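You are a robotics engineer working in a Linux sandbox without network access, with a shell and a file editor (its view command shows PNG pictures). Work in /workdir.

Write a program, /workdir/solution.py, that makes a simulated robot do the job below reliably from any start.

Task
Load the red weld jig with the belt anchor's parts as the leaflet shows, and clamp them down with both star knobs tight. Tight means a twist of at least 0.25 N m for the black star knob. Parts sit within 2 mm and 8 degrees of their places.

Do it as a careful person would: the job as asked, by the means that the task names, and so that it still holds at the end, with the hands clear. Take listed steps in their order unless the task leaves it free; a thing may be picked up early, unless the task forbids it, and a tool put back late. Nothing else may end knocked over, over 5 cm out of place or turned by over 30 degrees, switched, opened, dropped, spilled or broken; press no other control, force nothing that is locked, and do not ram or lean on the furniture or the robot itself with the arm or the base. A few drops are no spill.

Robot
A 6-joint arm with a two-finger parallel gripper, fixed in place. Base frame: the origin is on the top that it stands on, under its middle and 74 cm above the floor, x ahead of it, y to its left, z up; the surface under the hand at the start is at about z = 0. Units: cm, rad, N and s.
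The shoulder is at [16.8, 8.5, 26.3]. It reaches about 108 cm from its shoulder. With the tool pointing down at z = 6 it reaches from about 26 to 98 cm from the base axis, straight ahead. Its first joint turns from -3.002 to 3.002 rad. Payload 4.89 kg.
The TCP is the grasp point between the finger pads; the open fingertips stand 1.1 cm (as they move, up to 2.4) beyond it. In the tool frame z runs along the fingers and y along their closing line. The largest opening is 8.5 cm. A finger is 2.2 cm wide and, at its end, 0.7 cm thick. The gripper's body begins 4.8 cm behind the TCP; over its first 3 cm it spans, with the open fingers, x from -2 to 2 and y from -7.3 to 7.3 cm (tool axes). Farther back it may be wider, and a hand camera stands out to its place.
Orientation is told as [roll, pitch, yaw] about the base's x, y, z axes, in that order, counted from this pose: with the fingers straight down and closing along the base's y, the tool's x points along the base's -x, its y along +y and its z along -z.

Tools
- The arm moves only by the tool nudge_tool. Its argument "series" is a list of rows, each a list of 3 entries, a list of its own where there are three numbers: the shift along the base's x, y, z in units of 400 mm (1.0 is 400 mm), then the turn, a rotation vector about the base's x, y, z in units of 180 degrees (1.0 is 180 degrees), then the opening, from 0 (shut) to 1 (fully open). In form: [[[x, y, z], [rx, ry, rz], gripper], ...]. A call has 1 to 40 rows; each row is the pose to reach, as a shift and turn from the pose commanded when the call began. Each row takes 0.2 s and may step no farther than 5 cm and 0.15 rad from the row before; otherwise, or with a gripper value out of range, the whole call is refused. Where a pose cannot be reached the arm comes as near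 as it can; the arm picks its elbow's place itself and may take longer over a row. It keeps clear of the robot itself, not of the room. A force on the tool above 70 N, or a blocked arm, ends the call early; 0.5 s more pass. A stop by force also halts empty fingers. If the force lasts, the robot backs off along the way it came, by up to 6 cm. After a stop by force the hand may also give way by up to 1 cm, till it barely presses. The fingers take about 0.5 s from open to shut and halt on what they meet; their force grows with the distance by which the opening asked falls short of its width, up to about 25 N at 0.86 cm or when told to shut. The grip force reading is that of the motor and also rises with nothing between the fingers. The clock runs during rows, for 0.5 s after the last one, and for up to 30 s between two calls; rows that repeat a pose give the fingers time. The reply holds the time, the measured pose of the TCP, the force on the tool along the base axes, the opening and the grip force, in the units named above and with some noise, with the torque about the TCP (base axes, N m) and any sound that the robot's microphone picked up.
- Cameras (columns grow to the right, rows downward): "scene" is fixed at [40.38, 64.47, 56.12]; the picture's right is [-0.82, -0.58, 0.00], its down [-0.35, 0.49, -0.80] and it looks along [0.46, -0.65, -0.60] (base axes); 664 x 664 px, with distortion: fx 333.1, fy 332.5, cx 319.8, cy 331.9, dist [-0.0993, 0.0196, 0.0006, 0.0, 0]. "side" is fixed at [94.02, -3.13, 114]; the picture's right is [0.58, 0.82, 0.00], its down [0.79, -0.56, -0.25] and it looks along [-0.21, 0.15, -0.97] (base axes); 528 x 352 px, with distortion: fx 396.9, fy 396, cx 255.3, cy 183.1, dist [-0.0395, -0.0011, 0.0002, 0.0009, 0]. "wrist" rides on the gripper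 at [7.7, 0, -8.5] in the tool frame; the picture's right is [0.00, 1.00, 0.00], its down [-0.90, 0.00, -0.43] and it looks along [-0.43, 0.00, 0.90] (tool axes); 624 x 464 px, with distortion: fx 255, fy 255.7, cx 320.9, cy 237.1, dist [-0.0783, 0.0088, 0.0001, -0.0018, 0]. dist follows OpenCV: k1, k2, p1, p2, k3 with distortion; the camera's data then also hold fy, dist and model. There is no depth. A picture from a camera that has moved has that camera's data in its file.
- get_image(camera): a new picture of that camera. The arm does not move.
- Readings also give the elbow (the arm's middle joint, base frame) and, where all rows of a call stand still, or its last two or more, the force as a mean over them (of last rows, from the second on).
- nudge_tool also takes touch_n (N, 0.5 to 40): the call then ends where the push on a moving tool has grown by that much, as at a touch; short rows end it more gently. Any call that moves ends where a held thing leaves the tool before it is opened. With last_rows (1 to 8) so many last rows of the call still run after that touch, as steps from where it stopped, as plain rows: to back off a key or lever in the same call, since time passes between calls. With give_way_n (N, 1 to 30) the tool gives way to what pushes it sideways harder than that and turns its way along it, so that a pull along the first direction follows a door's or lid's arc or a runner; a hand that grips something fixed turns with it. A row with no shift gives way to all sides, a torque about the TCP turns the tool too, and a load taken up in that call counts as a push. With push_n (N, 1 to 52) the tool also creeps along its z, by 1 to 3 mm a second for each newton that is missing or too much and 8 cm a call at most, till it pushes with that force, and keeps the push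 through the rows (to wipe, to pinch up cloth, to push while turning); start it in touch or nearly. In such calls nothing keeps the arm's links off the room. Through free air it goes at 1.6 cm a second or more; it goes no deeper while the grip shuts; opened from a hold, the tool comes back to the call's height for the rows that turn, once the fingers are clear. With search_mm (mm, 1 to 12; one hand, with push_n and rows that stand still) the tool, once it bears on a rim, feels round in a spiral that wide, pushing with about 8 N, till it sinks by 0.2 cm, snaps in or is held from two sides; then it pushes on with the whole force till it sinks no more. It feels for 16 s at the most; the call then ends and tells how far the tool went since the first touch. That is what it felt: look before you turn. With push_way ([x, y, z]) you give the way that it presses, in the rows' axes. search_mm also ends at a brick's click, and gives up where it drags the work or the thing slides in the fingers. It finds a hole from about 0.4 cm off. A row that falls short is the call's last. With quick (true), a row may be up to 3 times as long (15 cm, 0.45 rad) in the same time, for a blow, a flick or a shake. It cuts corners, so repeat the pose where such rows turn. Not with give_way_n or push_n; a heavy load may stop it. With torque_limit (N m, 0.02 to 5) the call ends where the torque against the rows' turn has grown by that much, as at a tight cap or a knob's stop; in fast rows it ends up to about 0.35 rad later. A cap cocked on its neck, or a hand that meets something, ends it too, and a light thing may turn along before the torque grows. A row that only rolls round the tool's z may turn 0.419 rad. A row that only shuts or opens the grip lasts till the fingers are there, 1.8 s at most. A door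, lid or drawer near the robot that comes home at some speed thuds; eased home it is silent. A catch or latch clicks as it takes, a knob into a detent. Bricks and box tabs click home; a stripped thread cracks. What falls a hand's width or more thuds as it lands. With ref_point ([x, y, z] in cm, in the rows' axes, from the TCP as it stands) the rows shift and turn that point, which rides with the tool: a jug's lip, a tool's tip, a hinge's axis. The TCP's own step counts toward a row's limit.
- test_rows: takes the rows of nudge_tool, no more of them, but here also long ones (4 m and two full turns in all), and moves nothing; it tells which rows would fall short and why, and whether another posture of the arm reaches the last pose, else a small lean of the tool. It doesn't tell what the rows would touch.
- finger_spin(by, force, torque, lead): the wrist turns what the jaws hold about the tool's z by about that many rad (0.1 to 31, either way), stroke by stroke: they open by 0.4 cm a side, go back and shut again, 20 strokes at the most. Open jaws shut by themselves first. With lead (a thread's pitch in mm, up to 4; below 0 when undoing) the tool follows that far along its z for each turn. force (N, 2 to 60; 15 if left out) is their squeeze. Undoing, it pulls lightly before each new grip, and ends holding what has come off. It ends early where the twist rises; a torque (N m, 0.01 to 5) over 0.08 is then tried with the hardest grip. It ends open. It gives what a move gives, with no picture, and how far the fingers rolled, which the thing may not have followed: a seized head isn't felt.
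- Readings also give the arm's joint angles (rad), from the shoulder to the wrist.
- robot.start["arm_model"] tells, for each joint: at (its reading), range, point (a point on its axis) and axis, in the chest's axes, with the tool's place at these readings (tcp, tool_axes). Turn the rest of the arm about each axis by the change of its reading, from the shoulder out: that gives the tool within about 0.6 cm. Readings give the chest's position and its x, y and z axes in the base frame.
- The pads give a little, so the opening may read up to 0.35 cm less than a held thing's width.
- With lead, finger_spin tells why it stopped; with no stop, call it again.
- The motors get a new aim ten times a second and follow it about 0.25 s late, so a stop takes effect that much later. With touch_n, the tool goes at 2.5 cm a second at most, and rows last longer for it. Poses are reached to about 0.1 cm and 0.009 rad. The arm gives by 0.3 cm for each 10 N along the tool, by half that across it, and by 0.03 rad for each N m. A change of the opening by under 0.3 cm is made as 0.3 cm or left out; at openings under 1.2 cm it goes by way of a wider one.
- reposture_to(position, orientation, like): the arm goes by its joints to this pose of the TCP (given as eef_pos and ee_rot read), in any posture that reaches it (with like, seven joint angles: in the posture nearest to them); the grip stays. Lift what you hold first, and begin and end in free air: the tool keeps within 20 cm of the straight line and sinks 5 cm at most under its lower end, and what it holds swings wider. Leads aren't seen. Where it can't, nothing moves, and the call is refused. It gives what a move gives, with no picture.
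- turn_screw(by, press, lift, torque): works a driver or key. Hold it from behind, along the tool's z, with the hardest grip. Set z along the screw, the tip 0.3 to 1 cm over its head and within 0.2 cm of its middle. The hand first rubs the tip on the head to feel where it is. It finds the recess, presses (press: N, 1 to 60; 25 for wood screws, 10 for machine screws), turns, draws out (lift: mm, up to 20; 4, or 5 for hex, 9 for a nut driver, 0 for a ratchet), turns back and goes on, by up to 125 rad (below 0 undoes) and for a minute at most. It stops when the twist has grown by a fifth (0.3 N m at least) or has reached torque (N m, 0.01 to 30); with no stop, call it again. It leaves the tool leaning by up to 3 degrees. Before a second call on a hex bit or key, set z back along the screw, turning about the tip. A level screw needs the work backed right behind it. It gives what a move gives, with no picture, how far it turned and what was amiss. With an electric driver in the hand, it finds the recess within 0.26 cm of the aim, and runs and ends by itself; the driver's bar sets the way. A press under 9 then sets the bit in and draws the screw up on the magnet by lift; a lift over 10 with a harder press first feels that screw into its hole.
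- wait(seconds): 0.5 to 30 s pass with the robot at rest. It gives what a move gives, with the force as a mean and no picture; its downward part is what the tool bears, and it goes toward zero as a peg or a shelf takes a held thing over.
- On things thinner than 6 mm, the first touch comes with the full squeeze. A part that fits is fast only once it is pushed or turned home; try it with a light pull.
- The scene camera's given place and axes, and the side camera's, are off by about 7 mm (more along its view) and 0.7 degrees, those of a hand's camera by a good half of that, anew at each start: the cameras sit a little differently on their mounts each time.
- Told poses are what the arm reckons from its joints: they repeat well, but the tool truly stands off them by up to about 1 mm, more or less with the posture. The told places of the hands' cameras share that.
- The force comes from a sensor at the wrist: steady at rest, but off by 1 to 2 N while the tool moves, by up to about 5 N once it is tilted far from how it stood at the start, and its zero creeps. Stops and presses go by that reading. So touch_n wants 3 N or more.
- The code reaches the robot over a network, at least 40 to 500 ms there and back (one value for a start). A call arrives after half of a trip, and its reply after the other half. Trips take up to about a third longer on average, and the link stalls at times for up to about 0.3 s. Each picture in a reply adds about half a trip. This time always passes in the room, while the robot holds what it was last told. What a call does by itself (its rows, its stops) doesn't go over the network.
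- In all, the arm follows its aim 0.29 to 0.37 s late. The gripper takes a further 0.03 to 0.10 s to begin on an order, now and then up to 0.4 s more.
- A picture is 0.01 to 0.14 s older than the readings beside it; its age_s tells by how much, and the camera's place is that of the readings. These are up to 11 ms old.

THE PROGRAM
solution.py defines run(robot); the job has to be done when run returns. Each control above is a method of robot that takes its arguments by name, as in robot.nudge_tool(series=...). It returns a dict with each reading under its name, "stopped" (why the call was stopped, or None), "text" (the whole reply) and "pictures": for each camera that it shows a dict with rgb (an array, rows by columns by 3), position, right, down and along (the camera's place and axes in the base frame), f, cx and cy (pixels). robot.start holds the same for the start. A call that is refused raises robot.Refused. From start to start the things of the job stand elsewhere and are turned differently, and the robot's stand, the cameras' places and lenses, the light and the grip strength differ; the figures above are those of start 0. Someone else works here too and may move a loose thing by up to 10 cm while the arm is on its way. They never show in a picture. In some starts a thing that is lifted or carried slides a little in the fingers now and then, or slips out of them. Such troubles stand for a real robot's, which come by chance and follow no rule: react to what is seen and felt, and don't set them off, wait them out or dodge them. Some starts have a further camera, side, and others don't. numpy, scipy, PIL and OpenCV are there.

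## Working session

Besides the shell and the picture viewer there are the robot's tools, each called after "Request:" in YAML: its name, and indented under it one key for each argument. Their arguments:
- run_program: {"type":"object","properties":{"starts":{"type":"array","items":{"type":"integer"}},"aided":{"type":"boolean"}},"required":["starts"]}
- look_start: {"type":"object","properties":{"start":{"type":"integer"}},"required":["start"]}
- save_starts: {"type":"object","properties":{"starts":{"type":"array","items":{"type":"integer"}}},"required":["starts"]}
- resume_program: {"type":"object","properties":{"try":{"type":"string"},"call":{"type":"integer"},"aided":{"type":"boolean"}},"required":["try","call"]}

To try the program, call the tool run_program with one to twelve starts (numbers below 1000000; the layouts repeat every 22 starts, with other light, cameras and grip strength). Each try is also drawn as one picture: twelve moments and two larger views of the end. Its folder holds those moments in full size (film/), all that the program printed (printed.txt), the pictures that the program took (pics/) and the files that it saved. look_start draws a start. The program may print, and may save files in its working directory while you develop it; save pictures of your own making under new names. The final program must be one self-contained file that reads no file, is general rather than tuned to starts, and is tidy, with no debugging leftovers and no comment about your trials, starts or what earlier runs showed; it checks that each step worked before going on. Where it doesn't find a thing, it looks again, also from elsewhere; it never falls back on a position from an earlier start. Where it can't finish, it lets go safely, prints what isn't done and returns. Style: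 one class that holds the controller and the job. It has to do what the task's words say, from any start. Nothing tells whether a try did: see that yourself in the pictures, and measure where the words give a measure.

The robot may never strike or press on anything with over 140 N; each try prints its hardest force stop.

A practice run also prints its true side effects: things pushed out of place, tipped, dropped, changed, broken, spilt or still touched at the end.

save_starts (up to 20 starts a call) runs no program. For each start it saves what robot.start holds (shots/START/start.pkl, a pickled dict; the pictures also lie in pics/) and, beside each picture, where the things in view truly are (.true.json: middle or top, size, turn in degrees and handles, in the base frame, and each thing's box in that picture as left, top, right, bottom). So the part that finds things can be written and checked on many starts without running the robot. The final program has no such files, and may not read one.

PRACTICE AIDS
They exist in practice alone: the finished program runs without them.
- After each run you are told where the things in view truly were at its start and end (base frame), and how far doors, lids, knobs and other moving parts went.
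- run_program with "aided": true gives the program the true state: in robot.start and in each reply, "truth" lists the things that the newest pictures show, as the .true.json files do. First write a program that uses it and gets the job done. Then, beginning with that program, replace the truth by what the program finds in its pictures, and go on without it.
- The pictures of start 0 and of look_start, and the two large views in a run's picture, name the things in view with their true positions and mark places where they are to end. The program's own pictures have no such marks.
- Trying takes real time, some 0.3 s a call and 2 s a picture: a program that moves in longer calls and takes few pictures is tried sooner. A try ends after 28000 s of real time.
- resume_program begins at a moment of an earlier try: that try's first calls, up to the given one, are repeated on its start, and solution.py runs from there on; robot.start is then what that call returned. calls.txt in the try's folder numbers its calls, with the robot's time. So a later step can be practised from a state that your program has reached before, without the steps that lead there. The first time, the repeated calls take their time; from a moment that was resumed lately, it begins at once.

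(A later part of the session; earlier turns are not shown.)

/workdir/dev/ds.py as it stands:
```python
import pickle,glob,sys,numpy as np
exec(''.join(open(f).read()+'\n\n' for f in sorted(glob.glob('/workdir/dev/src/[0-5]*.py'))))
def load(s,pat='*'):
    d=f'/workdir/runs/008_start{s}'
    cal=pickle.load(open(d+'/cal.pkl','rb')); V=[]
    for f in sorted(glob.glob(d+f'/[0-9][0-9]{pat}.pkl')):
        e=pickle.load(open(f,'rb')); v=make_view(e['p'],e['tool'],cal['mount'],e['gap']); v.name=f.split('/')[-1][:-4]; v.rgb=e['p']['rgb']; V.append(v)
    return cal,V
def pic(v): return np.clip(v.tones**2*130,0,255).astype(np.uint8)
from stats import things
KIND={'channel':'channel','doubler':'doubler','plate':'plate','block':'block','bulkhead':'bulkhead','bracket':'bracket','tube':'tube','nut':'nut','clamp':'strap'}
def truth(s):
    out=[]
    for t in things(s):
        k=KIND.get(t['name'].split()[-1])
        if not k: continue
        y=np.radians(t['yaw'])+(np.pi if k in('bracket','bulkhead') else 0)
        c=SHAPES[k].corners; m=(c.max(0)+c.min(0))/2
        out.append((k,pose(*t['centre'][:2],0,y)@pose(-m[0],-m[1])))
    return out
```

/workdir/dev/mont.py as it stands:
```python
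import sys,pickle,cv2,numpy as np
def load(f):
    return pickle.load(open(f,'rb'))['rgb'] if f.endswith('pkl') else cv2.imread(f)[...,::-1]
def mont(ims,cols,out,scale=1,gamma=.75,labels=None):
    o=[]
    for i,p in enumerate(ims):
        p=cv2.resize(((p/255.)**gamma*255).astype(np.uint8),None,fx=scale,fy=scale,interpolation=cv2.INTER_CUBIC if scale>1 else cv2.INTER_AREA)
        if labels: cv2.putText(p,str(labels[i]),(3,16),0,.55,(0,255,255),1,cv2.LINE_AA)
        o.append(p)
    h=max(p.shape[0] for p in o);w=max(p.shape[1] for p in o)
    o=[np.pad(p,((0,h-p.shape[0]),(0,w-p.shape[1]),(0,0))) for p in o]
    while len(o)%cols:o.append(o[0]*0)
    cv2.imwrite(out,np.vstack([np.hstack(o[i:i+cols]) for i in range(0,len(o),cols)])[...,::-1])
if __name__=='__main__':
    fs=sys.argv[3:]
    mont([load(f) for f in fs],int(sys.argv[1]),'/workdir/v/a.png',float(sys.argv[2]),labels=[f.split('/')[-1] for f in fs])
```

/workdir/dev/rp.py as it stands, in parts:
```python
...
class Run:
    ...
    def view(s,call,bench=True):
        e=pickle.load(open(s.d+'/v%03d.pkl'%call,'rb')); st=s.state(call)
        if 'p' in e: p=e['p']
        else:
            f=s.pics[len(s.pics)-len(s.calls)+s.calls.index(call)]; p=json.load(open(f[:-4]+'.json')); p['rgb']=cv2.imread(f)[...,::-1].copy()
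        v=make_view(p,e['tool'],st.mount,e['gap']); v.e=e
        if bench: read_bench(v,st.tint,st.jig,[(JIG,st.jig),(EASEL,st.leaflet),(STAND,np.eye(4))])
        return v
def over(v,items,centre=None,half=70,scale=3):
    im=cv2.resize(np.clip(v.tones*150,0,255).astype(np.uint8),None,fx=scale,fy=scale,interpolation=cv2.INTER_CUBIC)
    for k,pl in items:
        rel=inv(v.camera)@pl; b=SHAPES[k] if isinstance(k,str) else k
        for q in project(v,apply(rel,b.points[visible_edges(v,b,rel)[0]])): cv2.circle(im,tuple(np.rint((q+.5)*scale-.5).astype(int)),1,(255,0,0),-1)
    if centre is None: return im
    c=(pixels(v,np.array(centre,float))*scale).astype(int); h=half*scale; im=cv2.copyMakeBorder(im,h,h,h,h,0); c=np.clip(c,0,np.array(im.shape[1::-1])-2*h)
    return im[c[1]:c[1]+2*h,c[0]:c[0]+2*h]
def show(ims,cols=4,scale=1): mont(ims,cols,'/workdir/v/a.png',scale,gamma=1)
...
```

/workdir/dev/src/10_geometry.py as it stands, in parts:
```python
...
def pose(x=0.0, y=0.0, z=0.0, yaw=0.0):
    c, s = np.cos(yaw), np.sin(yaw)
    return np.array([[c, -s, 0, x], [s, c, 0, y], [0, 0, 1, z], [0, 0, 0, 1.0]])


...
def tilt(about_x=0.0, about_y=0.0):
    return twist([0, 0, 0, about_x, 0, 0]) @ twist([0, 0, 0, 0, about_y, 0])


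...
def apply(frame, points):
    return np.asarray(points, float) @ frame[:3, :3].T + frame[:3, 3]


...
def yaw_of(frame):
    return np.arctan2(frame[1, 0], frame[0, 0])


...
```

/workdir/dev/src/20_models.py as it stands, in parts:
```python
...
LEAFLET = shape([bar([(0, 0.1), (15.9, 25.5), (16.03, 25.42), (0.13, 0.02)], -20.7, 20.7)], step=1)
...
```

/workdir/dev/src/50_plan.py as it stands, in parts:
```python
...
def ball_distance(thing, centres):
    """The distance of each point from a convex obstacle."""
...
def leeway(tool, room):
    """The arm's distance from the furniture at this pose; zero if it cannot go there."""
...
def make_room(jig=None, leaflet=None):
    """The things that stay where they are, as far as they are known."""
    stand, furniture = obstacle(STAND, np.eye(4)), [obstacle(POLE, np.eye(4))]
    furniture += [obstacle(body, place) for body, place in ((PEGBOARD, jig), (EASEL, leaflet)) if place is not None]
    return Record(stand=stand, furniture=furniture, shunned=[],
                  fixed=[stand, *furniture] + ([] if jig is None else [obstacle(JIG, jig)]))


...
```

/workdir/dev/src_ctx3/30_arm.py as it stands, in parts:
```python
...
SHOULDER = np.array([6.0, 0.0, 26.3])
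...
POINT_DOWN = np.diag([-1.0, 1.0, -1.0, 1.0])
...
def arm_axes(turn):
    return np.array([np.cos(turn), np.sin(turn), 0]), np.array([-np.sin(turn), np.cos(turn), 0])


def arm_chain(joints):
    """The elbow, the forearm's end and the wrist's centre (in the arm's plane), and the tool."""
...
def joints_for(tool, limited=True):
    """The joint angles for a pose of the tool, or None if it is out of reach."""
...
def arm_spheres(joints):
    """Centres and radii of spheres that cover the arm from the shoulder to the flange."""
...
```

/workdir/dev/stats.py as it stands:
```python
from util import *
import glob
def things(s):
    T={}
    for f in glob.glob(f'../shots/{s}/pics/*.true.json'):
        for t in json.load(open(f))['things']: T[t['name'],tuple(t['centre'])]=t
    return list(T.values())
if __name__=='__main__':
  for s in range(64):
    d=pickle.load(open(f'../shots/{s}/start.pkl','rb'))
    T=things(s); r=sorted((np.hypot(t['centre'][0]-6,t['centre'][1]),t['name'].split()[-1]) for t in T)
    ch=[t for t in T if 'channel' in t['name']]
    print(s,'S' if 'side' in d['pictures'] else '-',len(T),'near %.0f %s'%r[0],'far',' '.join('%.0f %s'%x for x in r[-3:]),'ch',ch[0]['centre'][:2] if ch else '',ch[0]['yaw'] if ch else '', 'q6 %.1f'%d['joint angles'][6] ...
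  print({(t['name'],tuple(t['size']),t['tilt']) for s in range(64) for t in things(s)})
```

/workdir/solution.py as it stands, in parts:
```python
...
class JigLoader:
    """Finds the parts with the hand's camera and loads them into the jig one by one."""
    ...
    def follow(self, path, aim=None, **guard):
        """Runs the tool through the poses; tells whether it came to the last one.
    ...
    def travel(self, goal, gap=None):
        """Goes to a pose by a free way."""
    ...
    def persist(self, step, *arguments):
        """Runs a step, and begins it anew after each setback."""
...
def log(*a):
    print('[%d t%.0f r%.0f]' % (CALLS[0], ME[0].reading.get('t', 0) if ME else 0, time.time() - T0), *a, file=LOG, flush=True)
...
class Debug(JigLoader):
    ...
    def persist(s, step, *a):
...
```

View /workdir/v/a.png

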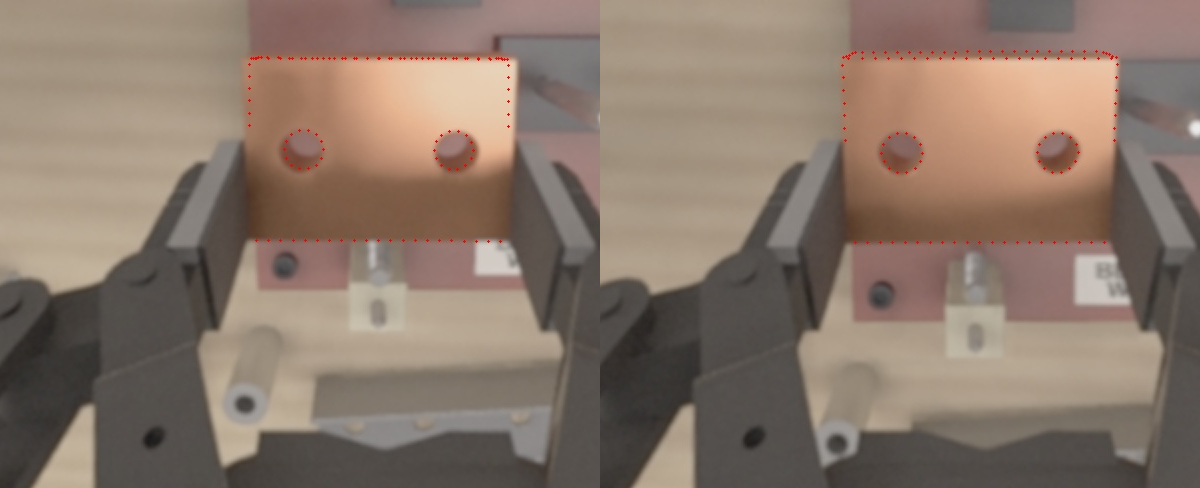

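```bash
cd /workdir/dev && cat src/45_detect.py
```

```text
LEAST_MERIT, SURE_MERIT = 0.3, 0.35


def find_leaflet(views, jig, tint):
    """The leaflet's place behind the jig, from its pale margin against the wood, or None."""
    slope = [(0.53 * t, 0.85 * t) for t in np.linspace(1, 28, 10)]
    along = np.linspace(-20, 20, 15)
    on = [(x, 0.3, 0.5) for x in along] + [(s * 20.2, *at) for s in SIDES for at in slope]
    off = [(x, -1, 0) for x in along] + [(s * 22.2, *at) for s in SIDES for at in [(-1, 0), (0, 0), *slope]]
    guesses = [jig @ pose(x, y, 0, yaw) for x in range(-16, 17) for y in np.arange(10, 29, 0.7)
               for yaw in np.arange(-0.35, 0.36, 0.035)]
    points = np.array([apply(guess, on + off) for guess in guesses], np.float32)
    merit = 0
    for view in views:
        level, red, blue = cv2.split(view.colours - np.float32([np.median(view.colours[view.free, 0]), *tint]))
        paper = np.where((blue - red > 0.15) & (red < 0) & (level > -0.4), 1, -1) * view.free
        votes = sample(paper, pixels(view, points))
        merit += votes[:, :len(on)].sum(1) - votes[:, len(on):].sum(1)
    place, support = fit_resting(views, LEAFLET, guesses[merit.argmax()], (8, 6, 4, 3, 2, 2), spread=(2, 2, 0.1))
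    return place if support > 0.25 else None


def ramp(values, low, high):
    return np.clip((values - low) / (high - low), 0, 1)


def silhouette(view, body, place):
    return outline(view, body.solids, inv(view.camera) @ place) > 0


def grown(mask, width):
    return cv2.dilate(mask.astype(np.uint8), np.ones((2 * width + 1,) * 2, np.uint8)) > 0


def read_bench(view, tint, jig, fixtures):
    """Notes where the view shows the bench top, and how much each pixel there looks like a part."""
    view.fixtures = fixtures
    covered = outline(view, [BENCH], inv(view.camera) @ jig) == 0
    for body, place in fixtures:
        covered |= silhouette(view, body, place)
    covered = covered.astype(np.uint8)
    centres, radii = arm_spheres(joints_for(view.tool, False))
    for centre, radius in zip(apply(inv(view.camera), centres), radii):
        if centre[2] > radius + 4:
            ball = centre + 1.15 * radius * unit(rod(0, 0, 1, -0.6, 0.6).corners)
            fill(covered, project(view, ball), 1)
    view.bench = view.free & ~grown(covered, 2)
    level, red, blue = cv2.split(view.colours - np.float32([0, *tint]))
    wooden = view.bench & (abs(red) < 0.07) & (abs(blue) < 0.09)
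    for _ in range(3):
        sums = cv2.resize(np.dstack([level * wooden, wooden]), None, fx=1 / 4, fy=1 / 4, interpolation=cv2.INTER_AREA)
        sums = cv2.GaussianBlur(sums, (0, 0), 3) + 0.02 * cv2.GaussianBlur(sums, (0, 0), 12) + 1e-9
        shade = level - cv2.resize(sums[..., 0] / sums[..., 1], level.shape[::-1])
        wooden &= shade > -0.17
    copper = ramp(red, 0.07, 0.2) * ramp(blue + 1.8 * red, -0.15, 0.05)
    yellow = ramp(-blue, 0.12, 0.35) * (1 - copper) * ramp(shade, -1.9, -1.3)
    plain = (1 - copper) * (1 - yellow)
    neutral = ramp(blue - red, 0.08, 0.28)
    glare = 0.8 * ramp(shade, 0.14, 0.3)
    view.looks = {
        "copper": np.maximum(copper, glare * (1 - yellow) * (1 - neutral)),
        "yellow": np.maximum(yellow, glare * (1 - copper) * (1 - neutral) * ramp(-blue, 0, 0.1)),
        "ring": plain * np.maximum(neutral, ramp(-shade, 0.5, 0.9)) * cv2.dilate(neutral * ramp(shade, -1.2, -0.7), np.ones((9, 9))),
        "steel": plain * np.maximum(neutral, 0.7 * ramp(-shade, 0.1, 0.45)) * ramp(shade, -2.2, -1.0),
        "black": plain * np.maximum(neutral * ramp(-shade, 0.1, 0.5), ramp(-shade, 0.35, 0.9))}


def coloured(kind, place):
    """The part's colour and the shape that shows it: a standing tube's side only mirrors the bench."""
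    if kind == "tube" and place[2, 2] > 0.9:
        return Record(colour="ring", body=TUBE_TOP)
    return Record(colour=COLOURS[kind], body=SHAPES[kind])


def best_overlays(view, kind, rest, evidence, blob):
    """Slides the part's outline over a blob at each yaw: the best few as (gain, place)."""
    body = coloured(kind, rest).body
    corners = apply(rest, body.corners)
    height = corners[:, 2].mean()
    period = 2 * np.pi / (REPEATS[kind] if rest[2, 2] > 0.9 else 1)
    count = int(period * min(norm(corners[:, :2], axis=1).max(), 7) / 0.65) or 1
    rows, columns = np.nonzero(blob)
    anchor = on_plane(view, [columns.mean(), rows.mean()], height)
    found = []
    for yaw in np.arange(count) * period / count:
        place = pose(*anchor[:2], 0, yaw) @ rest
        outlines = [pixels(view, apply(place, solid.corners)) for solid in body.solids]
        corner = np.floor(np.vstack(outlines).min(0))
        size = (np.vstack(outlines).max(0) - corner + 2).astype(int)
        if size.max() > 600:
            continue
        template = np.zeros(size[::-1], np.float32)
        for uv in outlines:
            fill(template, uv - corner, 1)
        if template.sum() > 4 * len(rows):
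            continue
        low = np.array([columns.min(), rows.min()]) - size * 2 // 3
        span = np.array([np.ptp(columns), np.ptp(rows)]) + size * 4 // 3 + 2
        window = cv2.warpAffine(evidence, np.float32([[1, 0, -low[0]], [0, 1, -low[1]]]), span)
        _, gain, _, at = cv2.minMaxLoc(cv2.matchTemplate(window, template, cv2.TM_CCORR))
        middle = on_plane(view, pixels(view, anchor) + low + at - corner, height)
        found.append((gain, pose(*middle[:2], 0, yaw) @ rest))
    peaks = [each for k, each in enumerate(found) if each[0] >= max(found[k - 1][0], found[(k + 1) % len(found)][0])]
    return sorted(peaks, key=lambda each: -each[0])[:4]


def propose(view, kinds, taken, toppled):
    """Rough (kind, place) guesses for the blobs that no known part accounts for."""
    tries = [(kind, rest) for kind in kinds
             for rest in [np.eye(4), *[lying(kind, down) for down, _ in TOPPLES[kind] if toppled]]]
    guesses = []
    for colour in sorted({coloured(*each).colour for each in tries}):
        evidence = np.float32((2 * view.looks[colour] - 1) * (view.bench & ~taken))
        for _ in range(3):
            solid = cv2.morphologyEx(np.uint8(evidence > 0.1), cv2.MORPH_OPEN, np.ones((3, 3), np.uint8))
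            count, labels, stats, middles = cv2.connectedComponentsWithStats(solid)
            for label in range(1, count):
                per_cm = view.focal / apply(inv(view.camera), on_plane(view, middles[label], 1))[2]
                if per_cm < 3.5 or stats[label, cv2.CC_STAT_AREA] < 1.3 * per_cm ** 2:
                    continue
                found = [(gain, kind, place) for kind, rest in tries if coloured(kind, rest).colour == colour
                         for gain, place in best_overlays(view, kind, rest, evidence, labels == label)]
                if not found:
                    evidence[labels == label] = 0
                    continue
                most, kind, place = max(found, key=lambda each: each[0])
                guesses += [each[1:] for each in found if each[0] >= 0.75 * most]
                evidence[grown(silhouette(view, SHAPES[kind], place), 2)] = 0
    return guesses


def in_sight(view, body, place, taken):
    """The share of the body's edges that the view shows against the bare bench."""
    points = apply(inv(view.camera) @ place, body.points)
    return np.mean(sample(view.bench & ~taken, project(view, points)) & (points[:, 2] > 3))


def likeness(view, kind, place, taken):
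    """How well the part's outline fits a blob of its colour, from 0 to 1."""
    mask = silhouette(view, SHAPES[kind], place)
    width = int(0.5 * view.focal / norm(place[:3, 3] - view.camera[:3, 3]))
    inside = silhouette(view, coloured(kind, place).body, place) & view.bench & ~taken
    around = grown(mask, width + 2) & ~grown(mask, 1) & view.bench & ~taken
    looks = view.looks[coloured(kind, place).colour]
    return looks[inside].sum() / (inside.sum() + 3) - looks[around].sum() / (around.sum() + 3)


def covered_by(view, parts):
    mask = np.zeros(view.free.shape, bool)
    for part in parts:
        mask |= silhouette(view, SHAPES[part.kind], part.place)
    return grown(mask, 2)


def same_place(kind, one, other, slack=0.7):
    """Whether two poses put the part's body and its holes in the same place, the same way up."""
    body = SHAPES[kind]
    marks = np.vstack([body.corners, body.points[body.rims]])
    return abs(one[2, 2] - other[2, 2]) < 0.5 and cdist(apply(one, marks), apply(other, marks)).min(1).max() < slack


def overlap(one, other):
    """Whether two parts would share the same room."""
    return norm((one.place - other.place)[:2, 3]) < 1.5 or any(
        distance(SHAPES[a.kind].planes, apply(inv(a.place) @ b.place, SHAPES[b.kind].points)).min() < -0.1
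        for a, b in ((one, other), (other, one)))


def hole_evidence(views, body, place):
    """Above zero where the views show the body's holes in their places, below where they show none."""
    votes = []
    for view in views:
        relative = inv(view.camera) @ place
        index = visible_edges(view, body, relative)[0]
        if body.rims[index].any():
            _, _, offset, strength = match_edges(view, body, relative, index[body.rims[index]], 2)
            votes += list(strength * np.exp(-(offset / 1.1) ** 2) - 0.35)
    return sum(votes) / (len(votes) + 8)


def examine(views, taken, kind, place):
    """Fits a guess to the views that show it: the part with its merit, or None if none shows it."""
    body = SHAPES[kind]
    shares = np.array([in_sight(view, body, place, mask) for view, mask in zip(views, taken)])
    if shares.max() < 0.45:
        return None
    seeing = [(view, mask) for view, mask, share in zip(views, taken, shares) if share > 0.3]

    def match(at):
        return np.average([likeness(view, kind, at, mask) for view, mask in seeing], weights=shares[shares > 0.3])

    if match(place) < 0.2:
        return Record(kind=kind, place=place, merit=0.0)
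    covers = views[0].fixtures
    place, support = fit_resting([view for view, _ in seeing], body, place, covers=covers)
    if len(seeing) > 1:
        support = np.mean([fit_resting([view], body, place, (2, 1.5), covers, (0.1, 0.1, 0.02))[1]
                           for view, _ in seeing])
    merit = support * match(place)
    holes = hole_evidence([view for view, _ in seeing], body, place)
    return Record(kind=kind, place=place, merit=merit, rank=merit * shares.sum() ** 0.15 * (1 + 0.4 * holes))


def find_parts(views, wanted, known, toppled):
    """Seeks parts of the wanted kinds (a list with repeats) beside the known ones; if toppled, in any way up."""
    taken = [covered_by(view, known) for view in views]
    guesses = []
    for view, mask in zip(views, taken):
        for kind, place in propose(view, sorted(set(wanted)), mask, toppled):
            if not any(kind == other and same_place(kind, place, at) for other, at in guesses):
                guesses.append((kind, place))
    candidates = [examine(views, taken, *guess) for guess in guesses]
    candidates = [part for part in candidates if part and part.merit > LEAST_MERIT]
    wanted, found = list(wanted), []
    for part in sorted(candidates, key=lambda part: -part.rank):
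        if part.kind in wanted and not any(overlap(part, other) for other in found + known):
            wanted.remove(part.kind)
            found.append(part)
    return found


def is_gone(view, part, others):
    """Whether the view shows the part's place without the part."""
    taken = covered_by(view, others)
    return (in_sight(view, SHAPES[part.kind], part.place, taken) > 0.7
            and norm((view.camera - part.place)[:3, 3]) < 45 and likeness(view, part.kind, part.place, taken) < 0.25)


def fit_hold(view, mount, grip):
    """The held part's pose in the tool's frame, and how well the view bears it out."""
    pivot = pose(0, 0, fingertip(grip.width) - 0.6)

    def slid(x, start):
        return pivot @ twist(x) @ inv(pivot) @ start

    def fit(start, reaches, spread):
        x, support = fit_edges([view], SHAPES[grip.kind], lambda x: [inv(mount) @ slid(x, start)], spread, reaches)
        return slid(x, start), support

    kept = fit(grip.hold, (3, 2, 2, 1.5), (0.05, 0.05, 0.02, 0.002, 0.004, 0.004))
    slides = [(0, 0, 0)] + [(x, z, pitch) for x in (-0.35, 0.35) for z in (0, 0.4) for pitch in (-0.15, 0, 0.15)]
    if kept[1] < 0.6:
        slides += [(x, z, pitch) for x in (-0.8, 0, 0.8) for z in (0, 0.8) for pitch in (-0.4, -0.2, 0, 0.2, 0.4)]
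    moved = max((fit(slid([x, 0, z, 0, pitch, 0], grip.hold), (6, 4, 3, 2, 2, 1.5), (0.3, 0.06, 0.3, 0.005, 0.1, 0.02))
                 for x, z, pitch in slides), key=lambda each: each[1])
    return moved if moved[1] > kept[1] + 0.08 else kept


def fit_seat(view, kind, place, covers):
    """How far (x, y, z, yaw) a loaded part stands off its place, and how well the view bears that out."""
    def fit(start):
        return fit_edges([view], SHAPES[kind], lambda x: [inv(view.camera) @ pose(*x[:3]) @ start @ pose(yaw=x[3])],
                         (0.1, 0.1, 0.1, 0.05), (4, 3, 2, 2, 1.5), covers)

    yaws = np.arange(6) * np.pi / 18 if kind == "knob" else [0]
    return max((fit(place @ pose(yaw=yaw)) for yaw in yaws), key=lambda each: each[1])
```

```bash
cd /workdir/dev && cat > t9.py <<'E'
from ds import *
def best(w,p,room):
    out=[]
    for lean in np.arange(0,1.15,0.1):
        for d in np.arange(24)*np.pi/12:
            T=pose(*p[:2,3],2.0,d)@tilt(0,lean)@POINT_DOWN
            j=joints_for(T,False)
            for k in (0,np.pi):
                t=T@pose(yaw=k); l=leeway(t,room)
                if l: out.append((l,lean,np.degrees(np.arctan2(T[1,2],T[0,2])),t)); break
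    return sorted(out,key=lambda o:-o[0])
for s in map(int,sys.argv[1:]):
    w=pickle.load(open(f'worlds/{s}.pkl','rb')); room=make_room(w['jig'],w['leaflet'])
    print(s,'leaflet',w['leaflet'][:2,3].round(1),round(57.3*yaw_of(w['leaflet'])))
    for k,p in w['parts']:
        o=best(w,p,room)
        if not o or o[0][0]<7:
            if not o: print('  ',k,p[:2,3].round(1),'none'); continue
            l,lean,d,t=o[0]; j=joints_for(t); c,r=arm_spheres(j); dd=ball_distance(room.furniture[-1],c)-r; i=dd.argmin()
            print('  ',k,p[:2,3].round(1),'best %.1f lean %.1f dir %.0f sphere %d at'%(l,lean,d,i),apply(inv(w['leaflet']),c[i]).round(1))
E
python3 t9.py 19 20 10 0 12
```

```text
19 leaflet [44.9 19.8] 55
   strap [86.  18.5] best 3.9 lean 0.5 dir -45 sphere 3 at [-21.5  23.3  31.9]
   block [44.9 -1.6] best 5.7 lean 1.0 dir -120 sphere 1 at [-26.   27.1  29.2]
   strap [55.7 -6.1] best 4.5 lean 0.9 dir -105 sphere 2 at [-23.9  23.7  31.7]
   block [99.3 31.8] best -0.4 lean 0.6 dir 15 sphere 5 at [-15.4  17.1  30.5]
   bracket [85.4 36.9] best 5.0 lean 0.5 dir -15 sphere 5 at [-16.2  22.   34.4]
   tube [59.4 -3.2] best 4.8 lean 0.8 dir -90 sphere 2 at [-24.   24.2  31.7]
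   knob [92.  52.1] best -0.3 lean 0.7 dir 30 sphere 7 at [-8.6 17.7 30.6]
   knob [23.6 -2. ] best 3.1 lean 0.9 dir -165 sphere 1 at [-24.7  22.9  29.6]
   bulkhead [70.5 59.8] best 5.1 lean 0.6 dir 105 sphere 5 at [-16.2  23.6  33.9]
   tube [69.4 34.8] best 5.9 lean 0.3 dir 180 sphere 5 at [-17.3  21.3  37. ]
   nut [41.2 -6. ] best 5.0 lean 1.0 dir -120 sphere 2 at [-24.2  23.9  32.2]
   doubler [ 48.5 -14.5] best 2.9 lean 0.8 dir -120 sphere 2 at [-23.8  20.7  32.2]
   plate [76.2 45.5] best 5.4 lean 0.2 dir 75 sphere 3 at [-22.3  26.3  32. ]
   bulkhead [ 41.4 -23.5] best 4.3 lean 1.0 dir 30 sphere 0 at [-29.2  10.4  26.3]
   bracket [ 30.7 -15.5] best 4.4 lean 0.7 dir 60 sphere 0 at [-29.3  10.3  26.3]
   nut [97.9 40.2] best -0.9 lean 0.7 dir 15 sphere 6 at [-12.   16.9  30. ]
   channel [73.3  5.3] best 4.6 lean 0.6 dir -75 sphere 3 at [-22.1  22.4  33.6]
   nut [93.  38.2] best 2.0 lean 0.6 dir -0 sphere 5 at [-15.4  20.5  31.8]
   nut [ 60.  -10.9] best 3.2 lean 0.8 dir -105 sphere 2 at [-23.6  22.   31.6]
20 leaflet [42.4 25.1] 47
   strap [89.2 30. ] best 2.9 lean 0.8 dir 75 sphere 3 at [-25.7  11.1  30.6]
   strap [45.9 20.3] best 6.6 lean 0.7 dir -165 sphere 2 at [-30.9  17.9  32.2]
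   tube [77.8 34. ] best 4.8 lean 0.4 dir -15 sphere 3 at [-28.2  17.4  32.7]
   nut [53.  -2.9] best 5.4 lean 0.6 dir -105 sphere 1 at [-31.   16.6  29.4]
   knob [78.5 27.8] best 4.7 lean 0.4 dir -15 sphere 3 at [-27.8  16.2  33. ]
   doubler [38.8  5.2] best 6.2 lean 1.0 dir -135 sphere 1 at [-32.4  18.7  29.3]
   plate [68.4 49.7] best 5.2 lean 0.4 dir 75 sphere 4 at [-26.   17.2  35.1]
   bracket [76.2 56.6] best 3.2 lean 0.4 dir 30 sphere 4 at [-25.6  18.8  32.5]
   knob [ 59.4 -10.7] best 5.2 lean 1.0 dir 45 sphere 1 at [-29.8   5.3  28.9]
   channel [75.1  9.8] best 4.9 lean 0.5 dir -60 sphere 2 at [-29.5  16.1  31.2]
   block [65.3 37.9] best 5.8 lean 0.4 dir 75 sphere 4 at [-26.1  15.2  36.8]
   nut [103.6  33.5] best 0.2 lean 0.8 dir 45 sphere 3 at [-25.3  12.2  26.4]
   nut [96.5 49.6] best -2.3 lean 0.8 dir 60 sphere 4 at [-22.7  12.9  25.9]
   bulkhead [94.2 39. ] best 1.1 lean 0.7 dir 45 sphere 4 at [-23.   11.9  30.4]
10 leaflet [45.2 31.2] 51
   strap [62.  35.9] best 6.7 lean 0.8 dir 60 sphere 3 at [-32.9  14.7  33.3]
   block [78.  64.8] best 2.0 lean 0.6 dir 45 sphere 6 at [-23.4  16.6  32.6]
   nut [76.2 33.3] best 6.7 lean 0.4 dir 60 sphere 3 at [-32.9  15.   33.2]
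   knob [94.7 36.7] best 5.1 lean 0.7 dir 60 sphere 3 at [-31.3  12.8  29.2]
   bracket [83.9 47.3] best 5.0 lean 0.6 dir 60 sphere 5 at [-26.5  12.1  33.7]
   bulkhead [85.4 35.9] best 6.2 lean 0.5 dir 30 sphere 3 at [-32.4  15.3  31.7]
   nut [62.1 56.1] best 5.6 lean 1.0 dir 105 sphere 6 at [-24.2  11.9  37. ]
   plate [71.6 42. ] best 6.3 lean 0.6 dir 75 sphere 5 at [-28.   12.1  37.4]
0 leaflet [49.2 29.2] 45
   strap [76.1 38.5] best 6.2 lean 0.4 dir 60 sphere 5 at [-30.4  13.8  37.3]
   block [80.6 30.3] best 6.5 lean 0.7 dir 135 sphere 5 at [-28.1   8.3  31.5]
   tube [85.3 23.3] best 6.9 lean 0.6 dir 135 sphere 4 at [-30.7   9.2  29.3]
   knob [89.6 45.4] best 4.6 lean 0.7 dir 60 sphere 6 at [-25.   10.2  32.9]
   bracket [87.7 58.5] best 0.2 lean 0.8 dir 60 sphere 7 at [-21.1  12.1  29.9]
   nut [91.4 25.5] best 6.9 lean 0.4 dir 105 sphere 5 at [-28.1   7.4  31.2]
   plate [75.5 55.6] best 5.5 lean 0.7 dir 90 sphere 6 at [-25.9  13.7  35.2]
12 leaflet [50.6 43.7] 54
   plate [76.2 71.4] best 3.4 lean 0.8 dir 75 sphere 9 at [-24.4   9.7  31. ]
```

```bash
cd /workdir && python3 -c "
import pickle,glob
s=pickle.load(open(sorted(glob.glob('shots/*/start.pkl'))[0],'rb'))
import pprint; pprint.pprint(s['arm_model'],width=200,compact=True); print(s.keys())
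"; grep -h LEANT runs/01*/log.txt | cut -c1-700; ls runs/020_start20 runs/020_start20/film | head -40
```

```text
{'at': [-0.90426, -0.27018, 0.0, 2.11202, 1.83993, 1.56853, -0.90391],
 'axis': [[0.0, 0.0, 1.0], [0.786, 0.6183, 0.0], [0.0, 0.0, 0.0], [0.786, 0.6183, 0.0], [-0.786, -0.6183, 0.0], [-0.6183, 0.786, 0.0019], [0.0006, 0.0029, -1.0]],
 'point': [[6.0, 0.0, 0.0], [16.85, 8.53, 0.0], [16.85, 8.53, 0.0], [-0.46, 9.35, 40.96], [22.89, -20.34, 30.47], [32.87, -12.49, 30.47], [39.06, -20.32, 20.45]],
 'range': [[-2.96706, 2.96706], [-1.65806, 1.95477], [0.0, 0.0], [0.03491, 2.86234], [-1.15192, 4.76475], [-2.96706, 2.96706], [-3.05433, 3.05433]],
 'slides': [False, False, False, False, False, False, False],
 'tcp': [39.07, -20.28, 6.25],
 'tool_axes': [[-1.0, 0.0004, -0.0006], [0.0004, 1.0, 0.0029], [0.0006, 0.0029, -1.0]]}
dict_keys(['stopped', 'text', 't', 'eef_pos', 'ee_rot', 'ft_force', 'ft_torque', 'finger_gap', 'finger_force', 'joint angles', 'elbow', 'chest position', 'chest axes', 'pictures', 'arm_model'])
runs/020_start20:
calls.txt
film
film.png
log.txt
o025_seen.jpg
o032_hold.jpg
o034_hold.jpg
o039_seat.jpg
o041_seen.jpg
o048_hold.jpg
o053_seat.jpg
o055_seen.jpg
o062_hold.jpg
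o067_seat.jpg
o069_seen.jpg
o076_hold.jpg
o082_seat.jpg
o084_seen.jpg
o091_hold.jpg
o096_seat.jpg
o098_seen.jpg
o105_hold.jpg
o110_seat.jpg
o112_seen.jpg
o128_seen.jpg
o135_hold.jpg
o140_seat.jpg
o142_seen.jpg
pics
printed.txt
solution.py
st00_c23.pkl
st01_c39.pkl
st02_c53.pkl
st03_c67.pkl
st04_c82.pkl
st05_c96.pkl
st06_c110.pkl
st06_c122.pkl
```

```bash
cd /workdir && grep -h -m3 -i 'leant' runs/01[345]_start12/log.txt runs/01[345]_start12/calls.txt | cut -c1-900; ls runs/020_start20/film; cat runs/013_start12/printed.txt | tail -3
```

```text
00_0s.png
01_18s.png
02_39s.png
03_73s.png
04_96s.png
05_118s.png
06_140s.png
07_171s.png
08_205s.png
09_261s.png
10_308s.png
11_345s.png
<run_path>.Trouble: the arm stopped on its way
```

Request:
look_start:
  start: 20

```text
t: 0.0
eef_pos: [47.09, 15.51, 33.74]
ee_rot: [0.002, 0.0, 0.002]
ft_force: [0.0, 0.0, 0.0]
ft_torque: [0.0, 0.0, 0.0]
finger_gap: 8.5
finger_force: 0.0
joint angles: [0.051, -0.14, 0.0, 1.981, 1.84, 1.569, 0.049]
elbow: [0.01, 0.39, 68.39]
chest position: [-0.02, -0.0, 26.29]
chest axes: [[1.0, 0.0003, 0.0], [-0.0003, 1.0, 0.0], [0.0, 0.0, 1.0]]
pictures: runs/021_start20/pics/000_scene.png, runs/021_start20/pics/000_wrist.png, runs/021_start20/pics/000_side.png
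```

View /workdir/runs/021_start20/pics/000_scene.png

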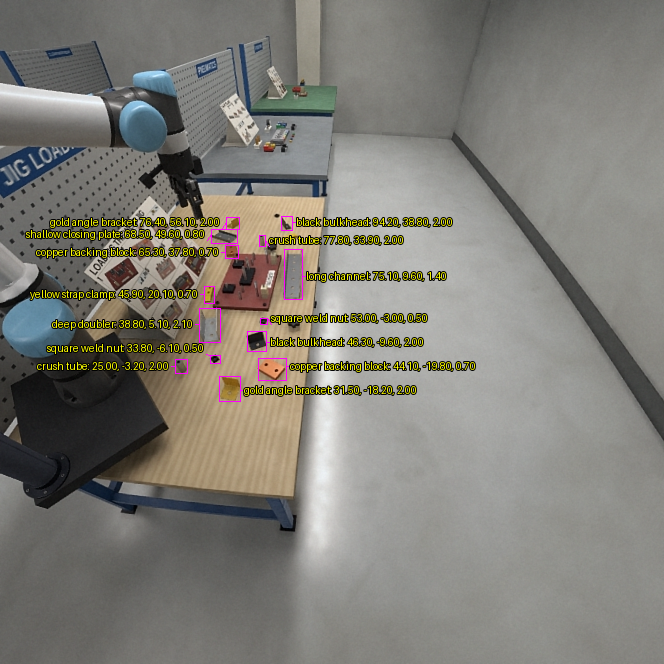

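```bash
cd /workdir && grep -n '!' runs/013_start12/log.txt | grep -v TOUCH | cut -c1-700 | tail -5; tail -25 runs/013_start12/log.txt | head -8 | cut -c1-250; tail -4 runs/013_start12/calls.txt | cut -c1-400; ls runs/014_start12 runs/015_start12; cat runs/01[45]_start12/printed.txt | cut -c1-600 | tail -20
```

```text
[236 t601 r862]   seen plate ('0.51', array([0.03, 0.03]), np.float64(0.3))
[238 t604 r869]   guarded end F [0.3, 0.3, 0.0] gap 3.65
[239 t610 r872] Traceback (most recent call last):
  File "solution.py", line 1622, in run
    else: j.work()
          ~~~~~~^^
  File "solution.py", line 1540, in work
    self.load(kind, target)
236 601.7 s get_image
237 603.8 s nudge_tool
238 607.5 s nudge_tool
239 610.0 s nudge_tool
runs/014_start12:
calls.txt
film
film.png
printed.txt
solution.py

runs/015_start12:
calls.txt
film
film.png
printed.txt
solution.py
ft_torque: [0.03, 0.07, -0.03]
finger_gap: 3.65
finger_force: 0.0
joint angles: [0.709, 1.264, 0.0, 0.642, 2.278, 1.768, 0.461]
elbow: [36.29, 26.91, 39.11]
joints allow a turn about the tool's z of: [2.443, -3.491]
chest position: [0.0, -0.01, 26.27]
chest axes: [[1.0, 0.0, 0.0], [0.0, 1.0, 0.0], [0.0, 0.0, 1.0]]
t: 605.1
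eef_pos: [72.84, 68.69, 7.69]
ee_rot: [-0.003, -0.419, 0.211]
ft_force: [0.2, -0.3, 0.5]
mean force: [0.21, -0.25, 0.31]
ft_torque: [0.02, 0.09, -0.04]
finger_gap: 3.65
finger_force: 0.0
joint angles: [0.709, 1.264, 0.0, 0.644, 2.279, 1.768, 0.461]
elbow: [36.29, 26.91, 39.11]
chest position: [0.0, -0.01, 26.27]
chest axes: [[1.0, 0.0, 0.0], [0.0, 1.0, 0.0], [0.0, 0.0, 1.0]]
```

```bash
cd /workdir && cat runs/015_start12/solution.py | head -40; grep -v '^chest\|^ft_t\|^finger' runs/015_start12/printed.txt | cut -c1-400 | head -40; echo; grep -v '^chest\|^ft_t\|^finger' runs/014_start12/printed.txt | cut -c1-500 | head -30; grep -n 'plate' runs/013_start12/log.txt | tail -4 | cut -c1-250
```

```text
def run(robot):
    print(robot.start["text"])
    print(robot.wait(seconds=0.5)["text"])
t: 603.8
eef_pos: [72.86, 68.69, 7.68]
ee_rot: [-0.003, -0.419, 0.211]
ft_force: [0.0, -0.4, 0.4]
joint angles: [0.709, 1.264, 0.0, 0.642, 2.278, 1.768, 0.461]
elbow: [36.29, 26.91, 39.11]
joints allow a turn about the tool's z of: [2.443, -3.491]
t: 605.1
eef_pos: [72.84, 68.69, 7.69]
ee_rot: [-0.003, -0.419, 0.211]
ft_force: [0.2, -0.3, 0.5]
mean force: [0.21, -0.25, 0.31]
joint angles: [0.709, 1.264, 0.0, 0.644, 2.279, 1.768, 0.461]
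elbow: [36.29, 26.91, 39.11]

t: 607.5 eef_pos: [74.87, 69.23, 3.75] ee_rot: [0.0, -0.424, 0.211] joint angles: [0.698, 1.391, 0.0, 0.489, 2.257, 1.765, 0.45] the upper arm leant on something, up to 52 N hardest press of base, trunk or arm so far: 52 N
t: 609.3 eef_pos: [74.88, 69.22, 3.74] ee_rot: [0.0, -0.424, 0.211] mean force: [0.16, 0.24, 0.03] joint angles: [0.698, 1.391, 0.0, 0.489, 2.258, 1.765, 0.45] the upper arm leant on something, up to 52 N hardest press of base, trunk or arm so far: 52 N
t: 611.0 eef_pos: [74.88, 69.21, 3.74] ee_rot: [0.0, -0.424, 0.211] mean force: [0.16, 0.2, 0.01] joint angles: [0.698, 1.391, 0.0, 0.489, 2.258, 1.765, 0.45] the upper arm leant on something, up to 52 N hardest press of base, trunk or arm so far: 52 N
t: 612.8 eef_pos: [74.88, 69.21, 3.74] ee_rot: [0.0, -0.424, 0.211] mean force: [0.15, 0.18, 0.04] joint angles: [0.698, 1.391, 0.0, 0.489, 2.258, 1.765, 0.45] the upper arm leant on something, up to 52 N hardest press of base, trunk or arm so far: 52 N
t: 615.1 eef_pos: [72.84, 67.12, 7.14] ee_rot: [-0.004, -0.419, 0.211] mean force: [0.18, 0.29, -0.1] joint angles: [0.695, 1.23, 0.0, 0.73, 2.335, 1.765, 0.447] the upper arm leant on something, up to 52 N hardest press of base, trunk or arm so far: 52 N
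1:[23 t52 r74]   find 19 -> [('strap', [80.9, 36.5], 0.85), ('block', [51.9, 33.1], 0.82), ('bracket', [72.8, 49.0], 0.72), ('knob', [95.3, 32.7], 0.68), ('tube', [31.5, -6.1], 0.67), ('doubler', [43.5, 24.3], 0.63), ('tube', [59.4, 41.6], 0.65), ('n
181:[234 t596 r855] LOAD 14 plate
182:[234 t596 r855]  pick plate [76.22 71.38] lean 24 w 0.2 skew 0.6 gap 3.6 cost 5.0 park
183:[236 t601 r862]   seen plate ('0.51', array([0.03, 0.03]), np.float64(0.3))
```

```bash
cd /workdir/dev && cat > t10.py <<'E'
from rp import *
w=pickle.load(open('/workdir/runs/013_start12/world.pkl','rb')); room=make_room(w['jig'],w['leaflet'])
for q in ([0.709, 1.264,0.642, 2.278, 1.768, 0.461],[0.698, 1.391, 0.489, 2.257, 1.765, 0.45]):
    c,r=arm_spheres(q); 
    e=arm_chain(q)[0]; left=arm_axes(q[0])[1]
    L=np.linspace(SHOULDER+13.8*left,e+13.8*left,60); d=ball_distance(room.furniture[-1],L); i=d.argmin()
    print('axis dist',d[i].round(2),'at',i/59*42.5,apply(inv(w['leaflet']),L[i]).round(1), 'elbow end',apply(inv(w['leaflet']),L[-1]).round(1),d[-1], 'tcp',arm_chain(q)[3][:3,3].round(2))
r=Run('013_start12')
ims=[]
for c in r.calls[:12]:
    v=r.view(c,False); ims.append(over(v,[(LEAFLET,w['leaflet'])],scale=1))
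show(ims,3,0.62)
E
python3 t10.py
```

```text
axis dist 10.07 at 31.694915254237287 [-28.9  17.1  35.9] elbow end [-18.8  14.6  39.1] 13.335259702010642 tcp [72.81 68.72  7.76]
axis dist 7.35 at 37.45762711864407 [-22.4  15.1  33. ] elbow end [-17.6  13.8  33.9] 8.293940945520747 tcp [74.83 69.14  3.56]
```

View /workdir/v/a.png

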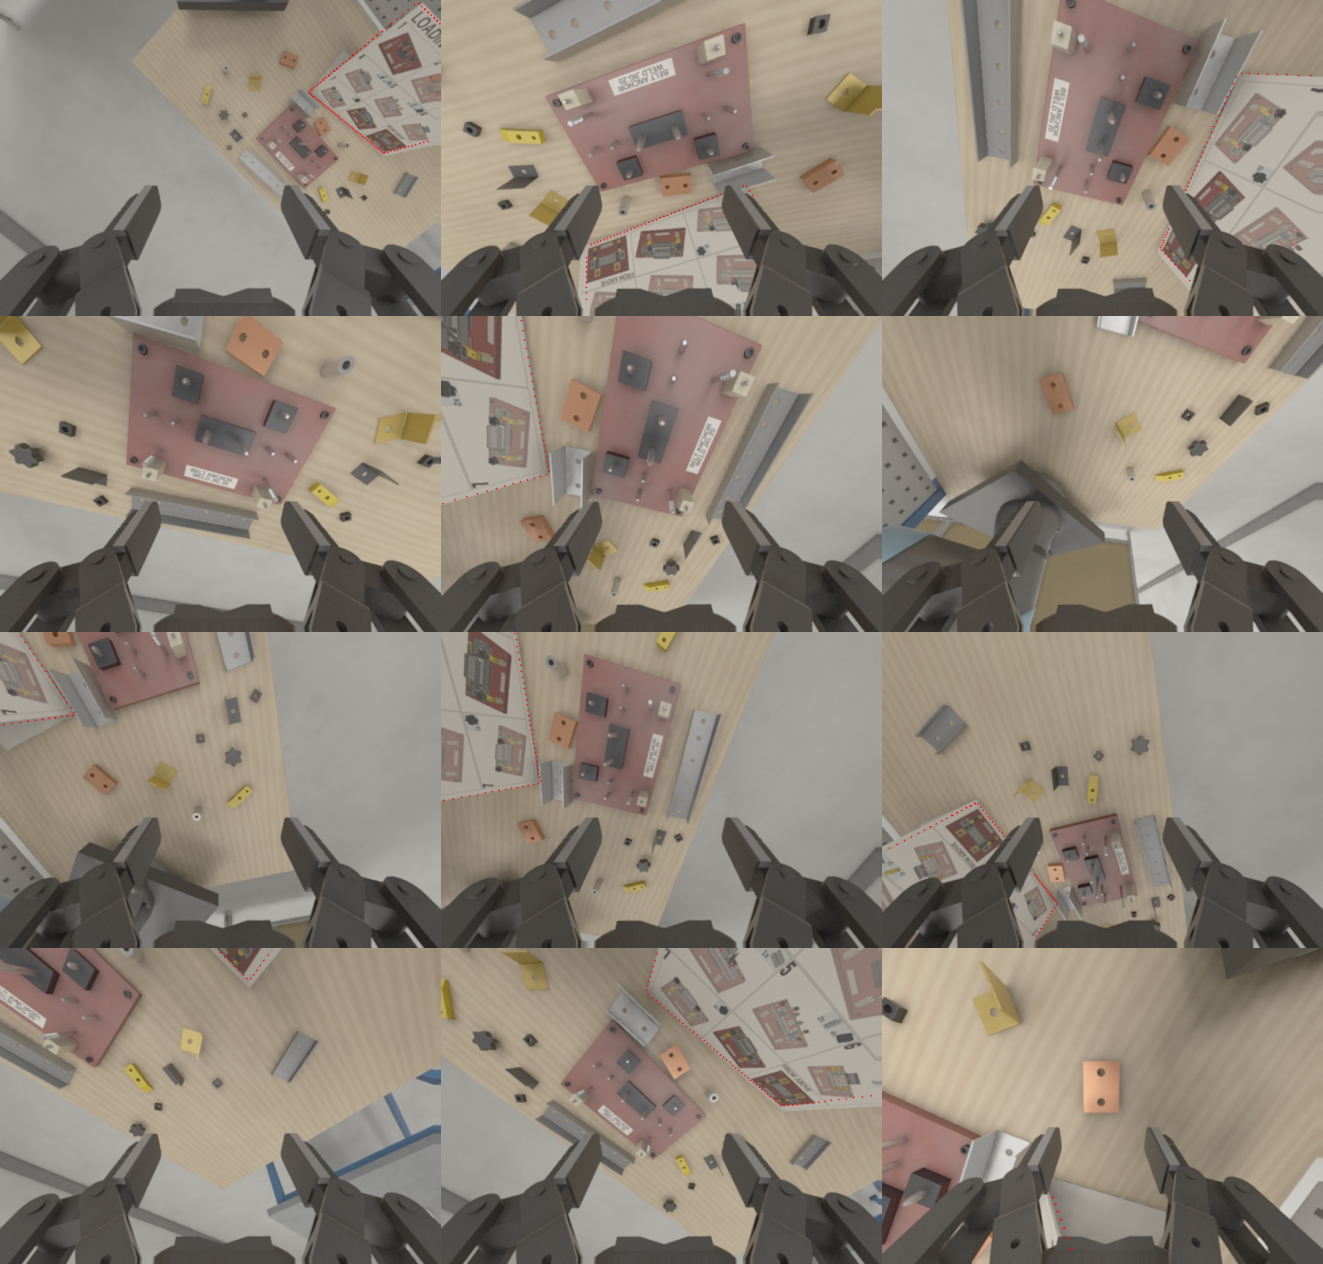

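```bash
cd /workdir/dev && cat build.sh && cat > probe_tail.py <<'E'

def run(robot):
    j = JigLoader(robot); j.persist(j.survey); L = inv(j.leaflet); E = j.room.furniture[-1]
    import pickle; rec = []
    def axis(q):
        e = arm_chain(q)[0]; left = arm_axes(q[0])[1]; A = np.linspace(SHOULDER + 13.8 * left, e + 13.8 * left, 86)
        d = ball_distance(E, A); i = d.argmin(); return d[i], i / 2, apply(L, A[i])
    def Q(turn, lift): return np.array([turn, lift, 0.55, lift + 0.55 + 1.0, np.pi / 2, 0])
    def go(qs):
        path = [arm_chain(q)[3] for q in qs]; j.follow([*path, path[-1]]); return norm((j.tool - path[-1])[:3, 3])
    def line(a, b): return list(np.linspace(a, b, int(abs(a - b).max() / 0.025) + 2)[1:])
    corner = apply(j.leaflet, [-21, 16, 25.8]) - SHOULDER; over = np.arctan2(corner[1], corner[0]) - np.arcsin(min(1, 13.8 / norm(corner[:2])))
    home = Q(over - 0.75, 0.7); j.travel(arm_chain(home)[3]); now = home
    probes = [(Q(over - 0.75, lift), np.array([1., 0, 0, 0, 0, 0])) for lift in (1.5, 1.38, 1.27, 1.15)] + [(Q(over + d, 0.7), np.array([0., 1, 0, 1, 0, 0])) for d in (-0.12, 0, 0.2)]
    for q, way in probes:
        if axis(q)[0] < 9.6: print('skip'); continue
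        s = q.copy()
        for _ in range(300):
            if axis(s + 0.005 * way)[0] < 9.5: break
            s = s + 0.005 * way
        else: print('miss'); continue
        go(line(now, q) + line(q, s)); hit = None; log = []
        for _ in range(90):
            d0 = axis(s)[0]; rate = (d0 - axis(s + 0.002 * way)[0]) / 0.002
            if d0 < 4.4 or rate < 2: break
            s = s + way * min(0.15 / rate, 0.012); lag = go([s]); log.append((round(axis(s)[0], 2), round(lag, 2)))
            if lag > 0.22: hit = True; break
        m = np.delete(j.reading['joint angles'], 2); d, at, p = axis(m)
        print('hit' if hit else 'none', 'd %.2f s %.1f' % (d, at), p.round(1), m[:2], log[-3:], j.reading['text'].split('\n')[-1][-40:] if 'leant' in j.reading['text'] else '')
        rec.append((hit, m)); go(line(s, q) + line(q, home)); now = home
    pickle.dump((j.leaflet, rec), open('probe.pkl', 'wb'))
E
cat src/[0-6]*.py probe_tail.py > ../solution.py
```

```text
#!/bin/bash
# build.sh [resume pickle]
cd /workdir/dev
(for f in src/[0-6]*.py; do cat $f; echo; echo; done; echo "RESUME = '$1'"; cat src/90_debug.py) > ../solution.py
python3 -m py_compile ../solution.py
```

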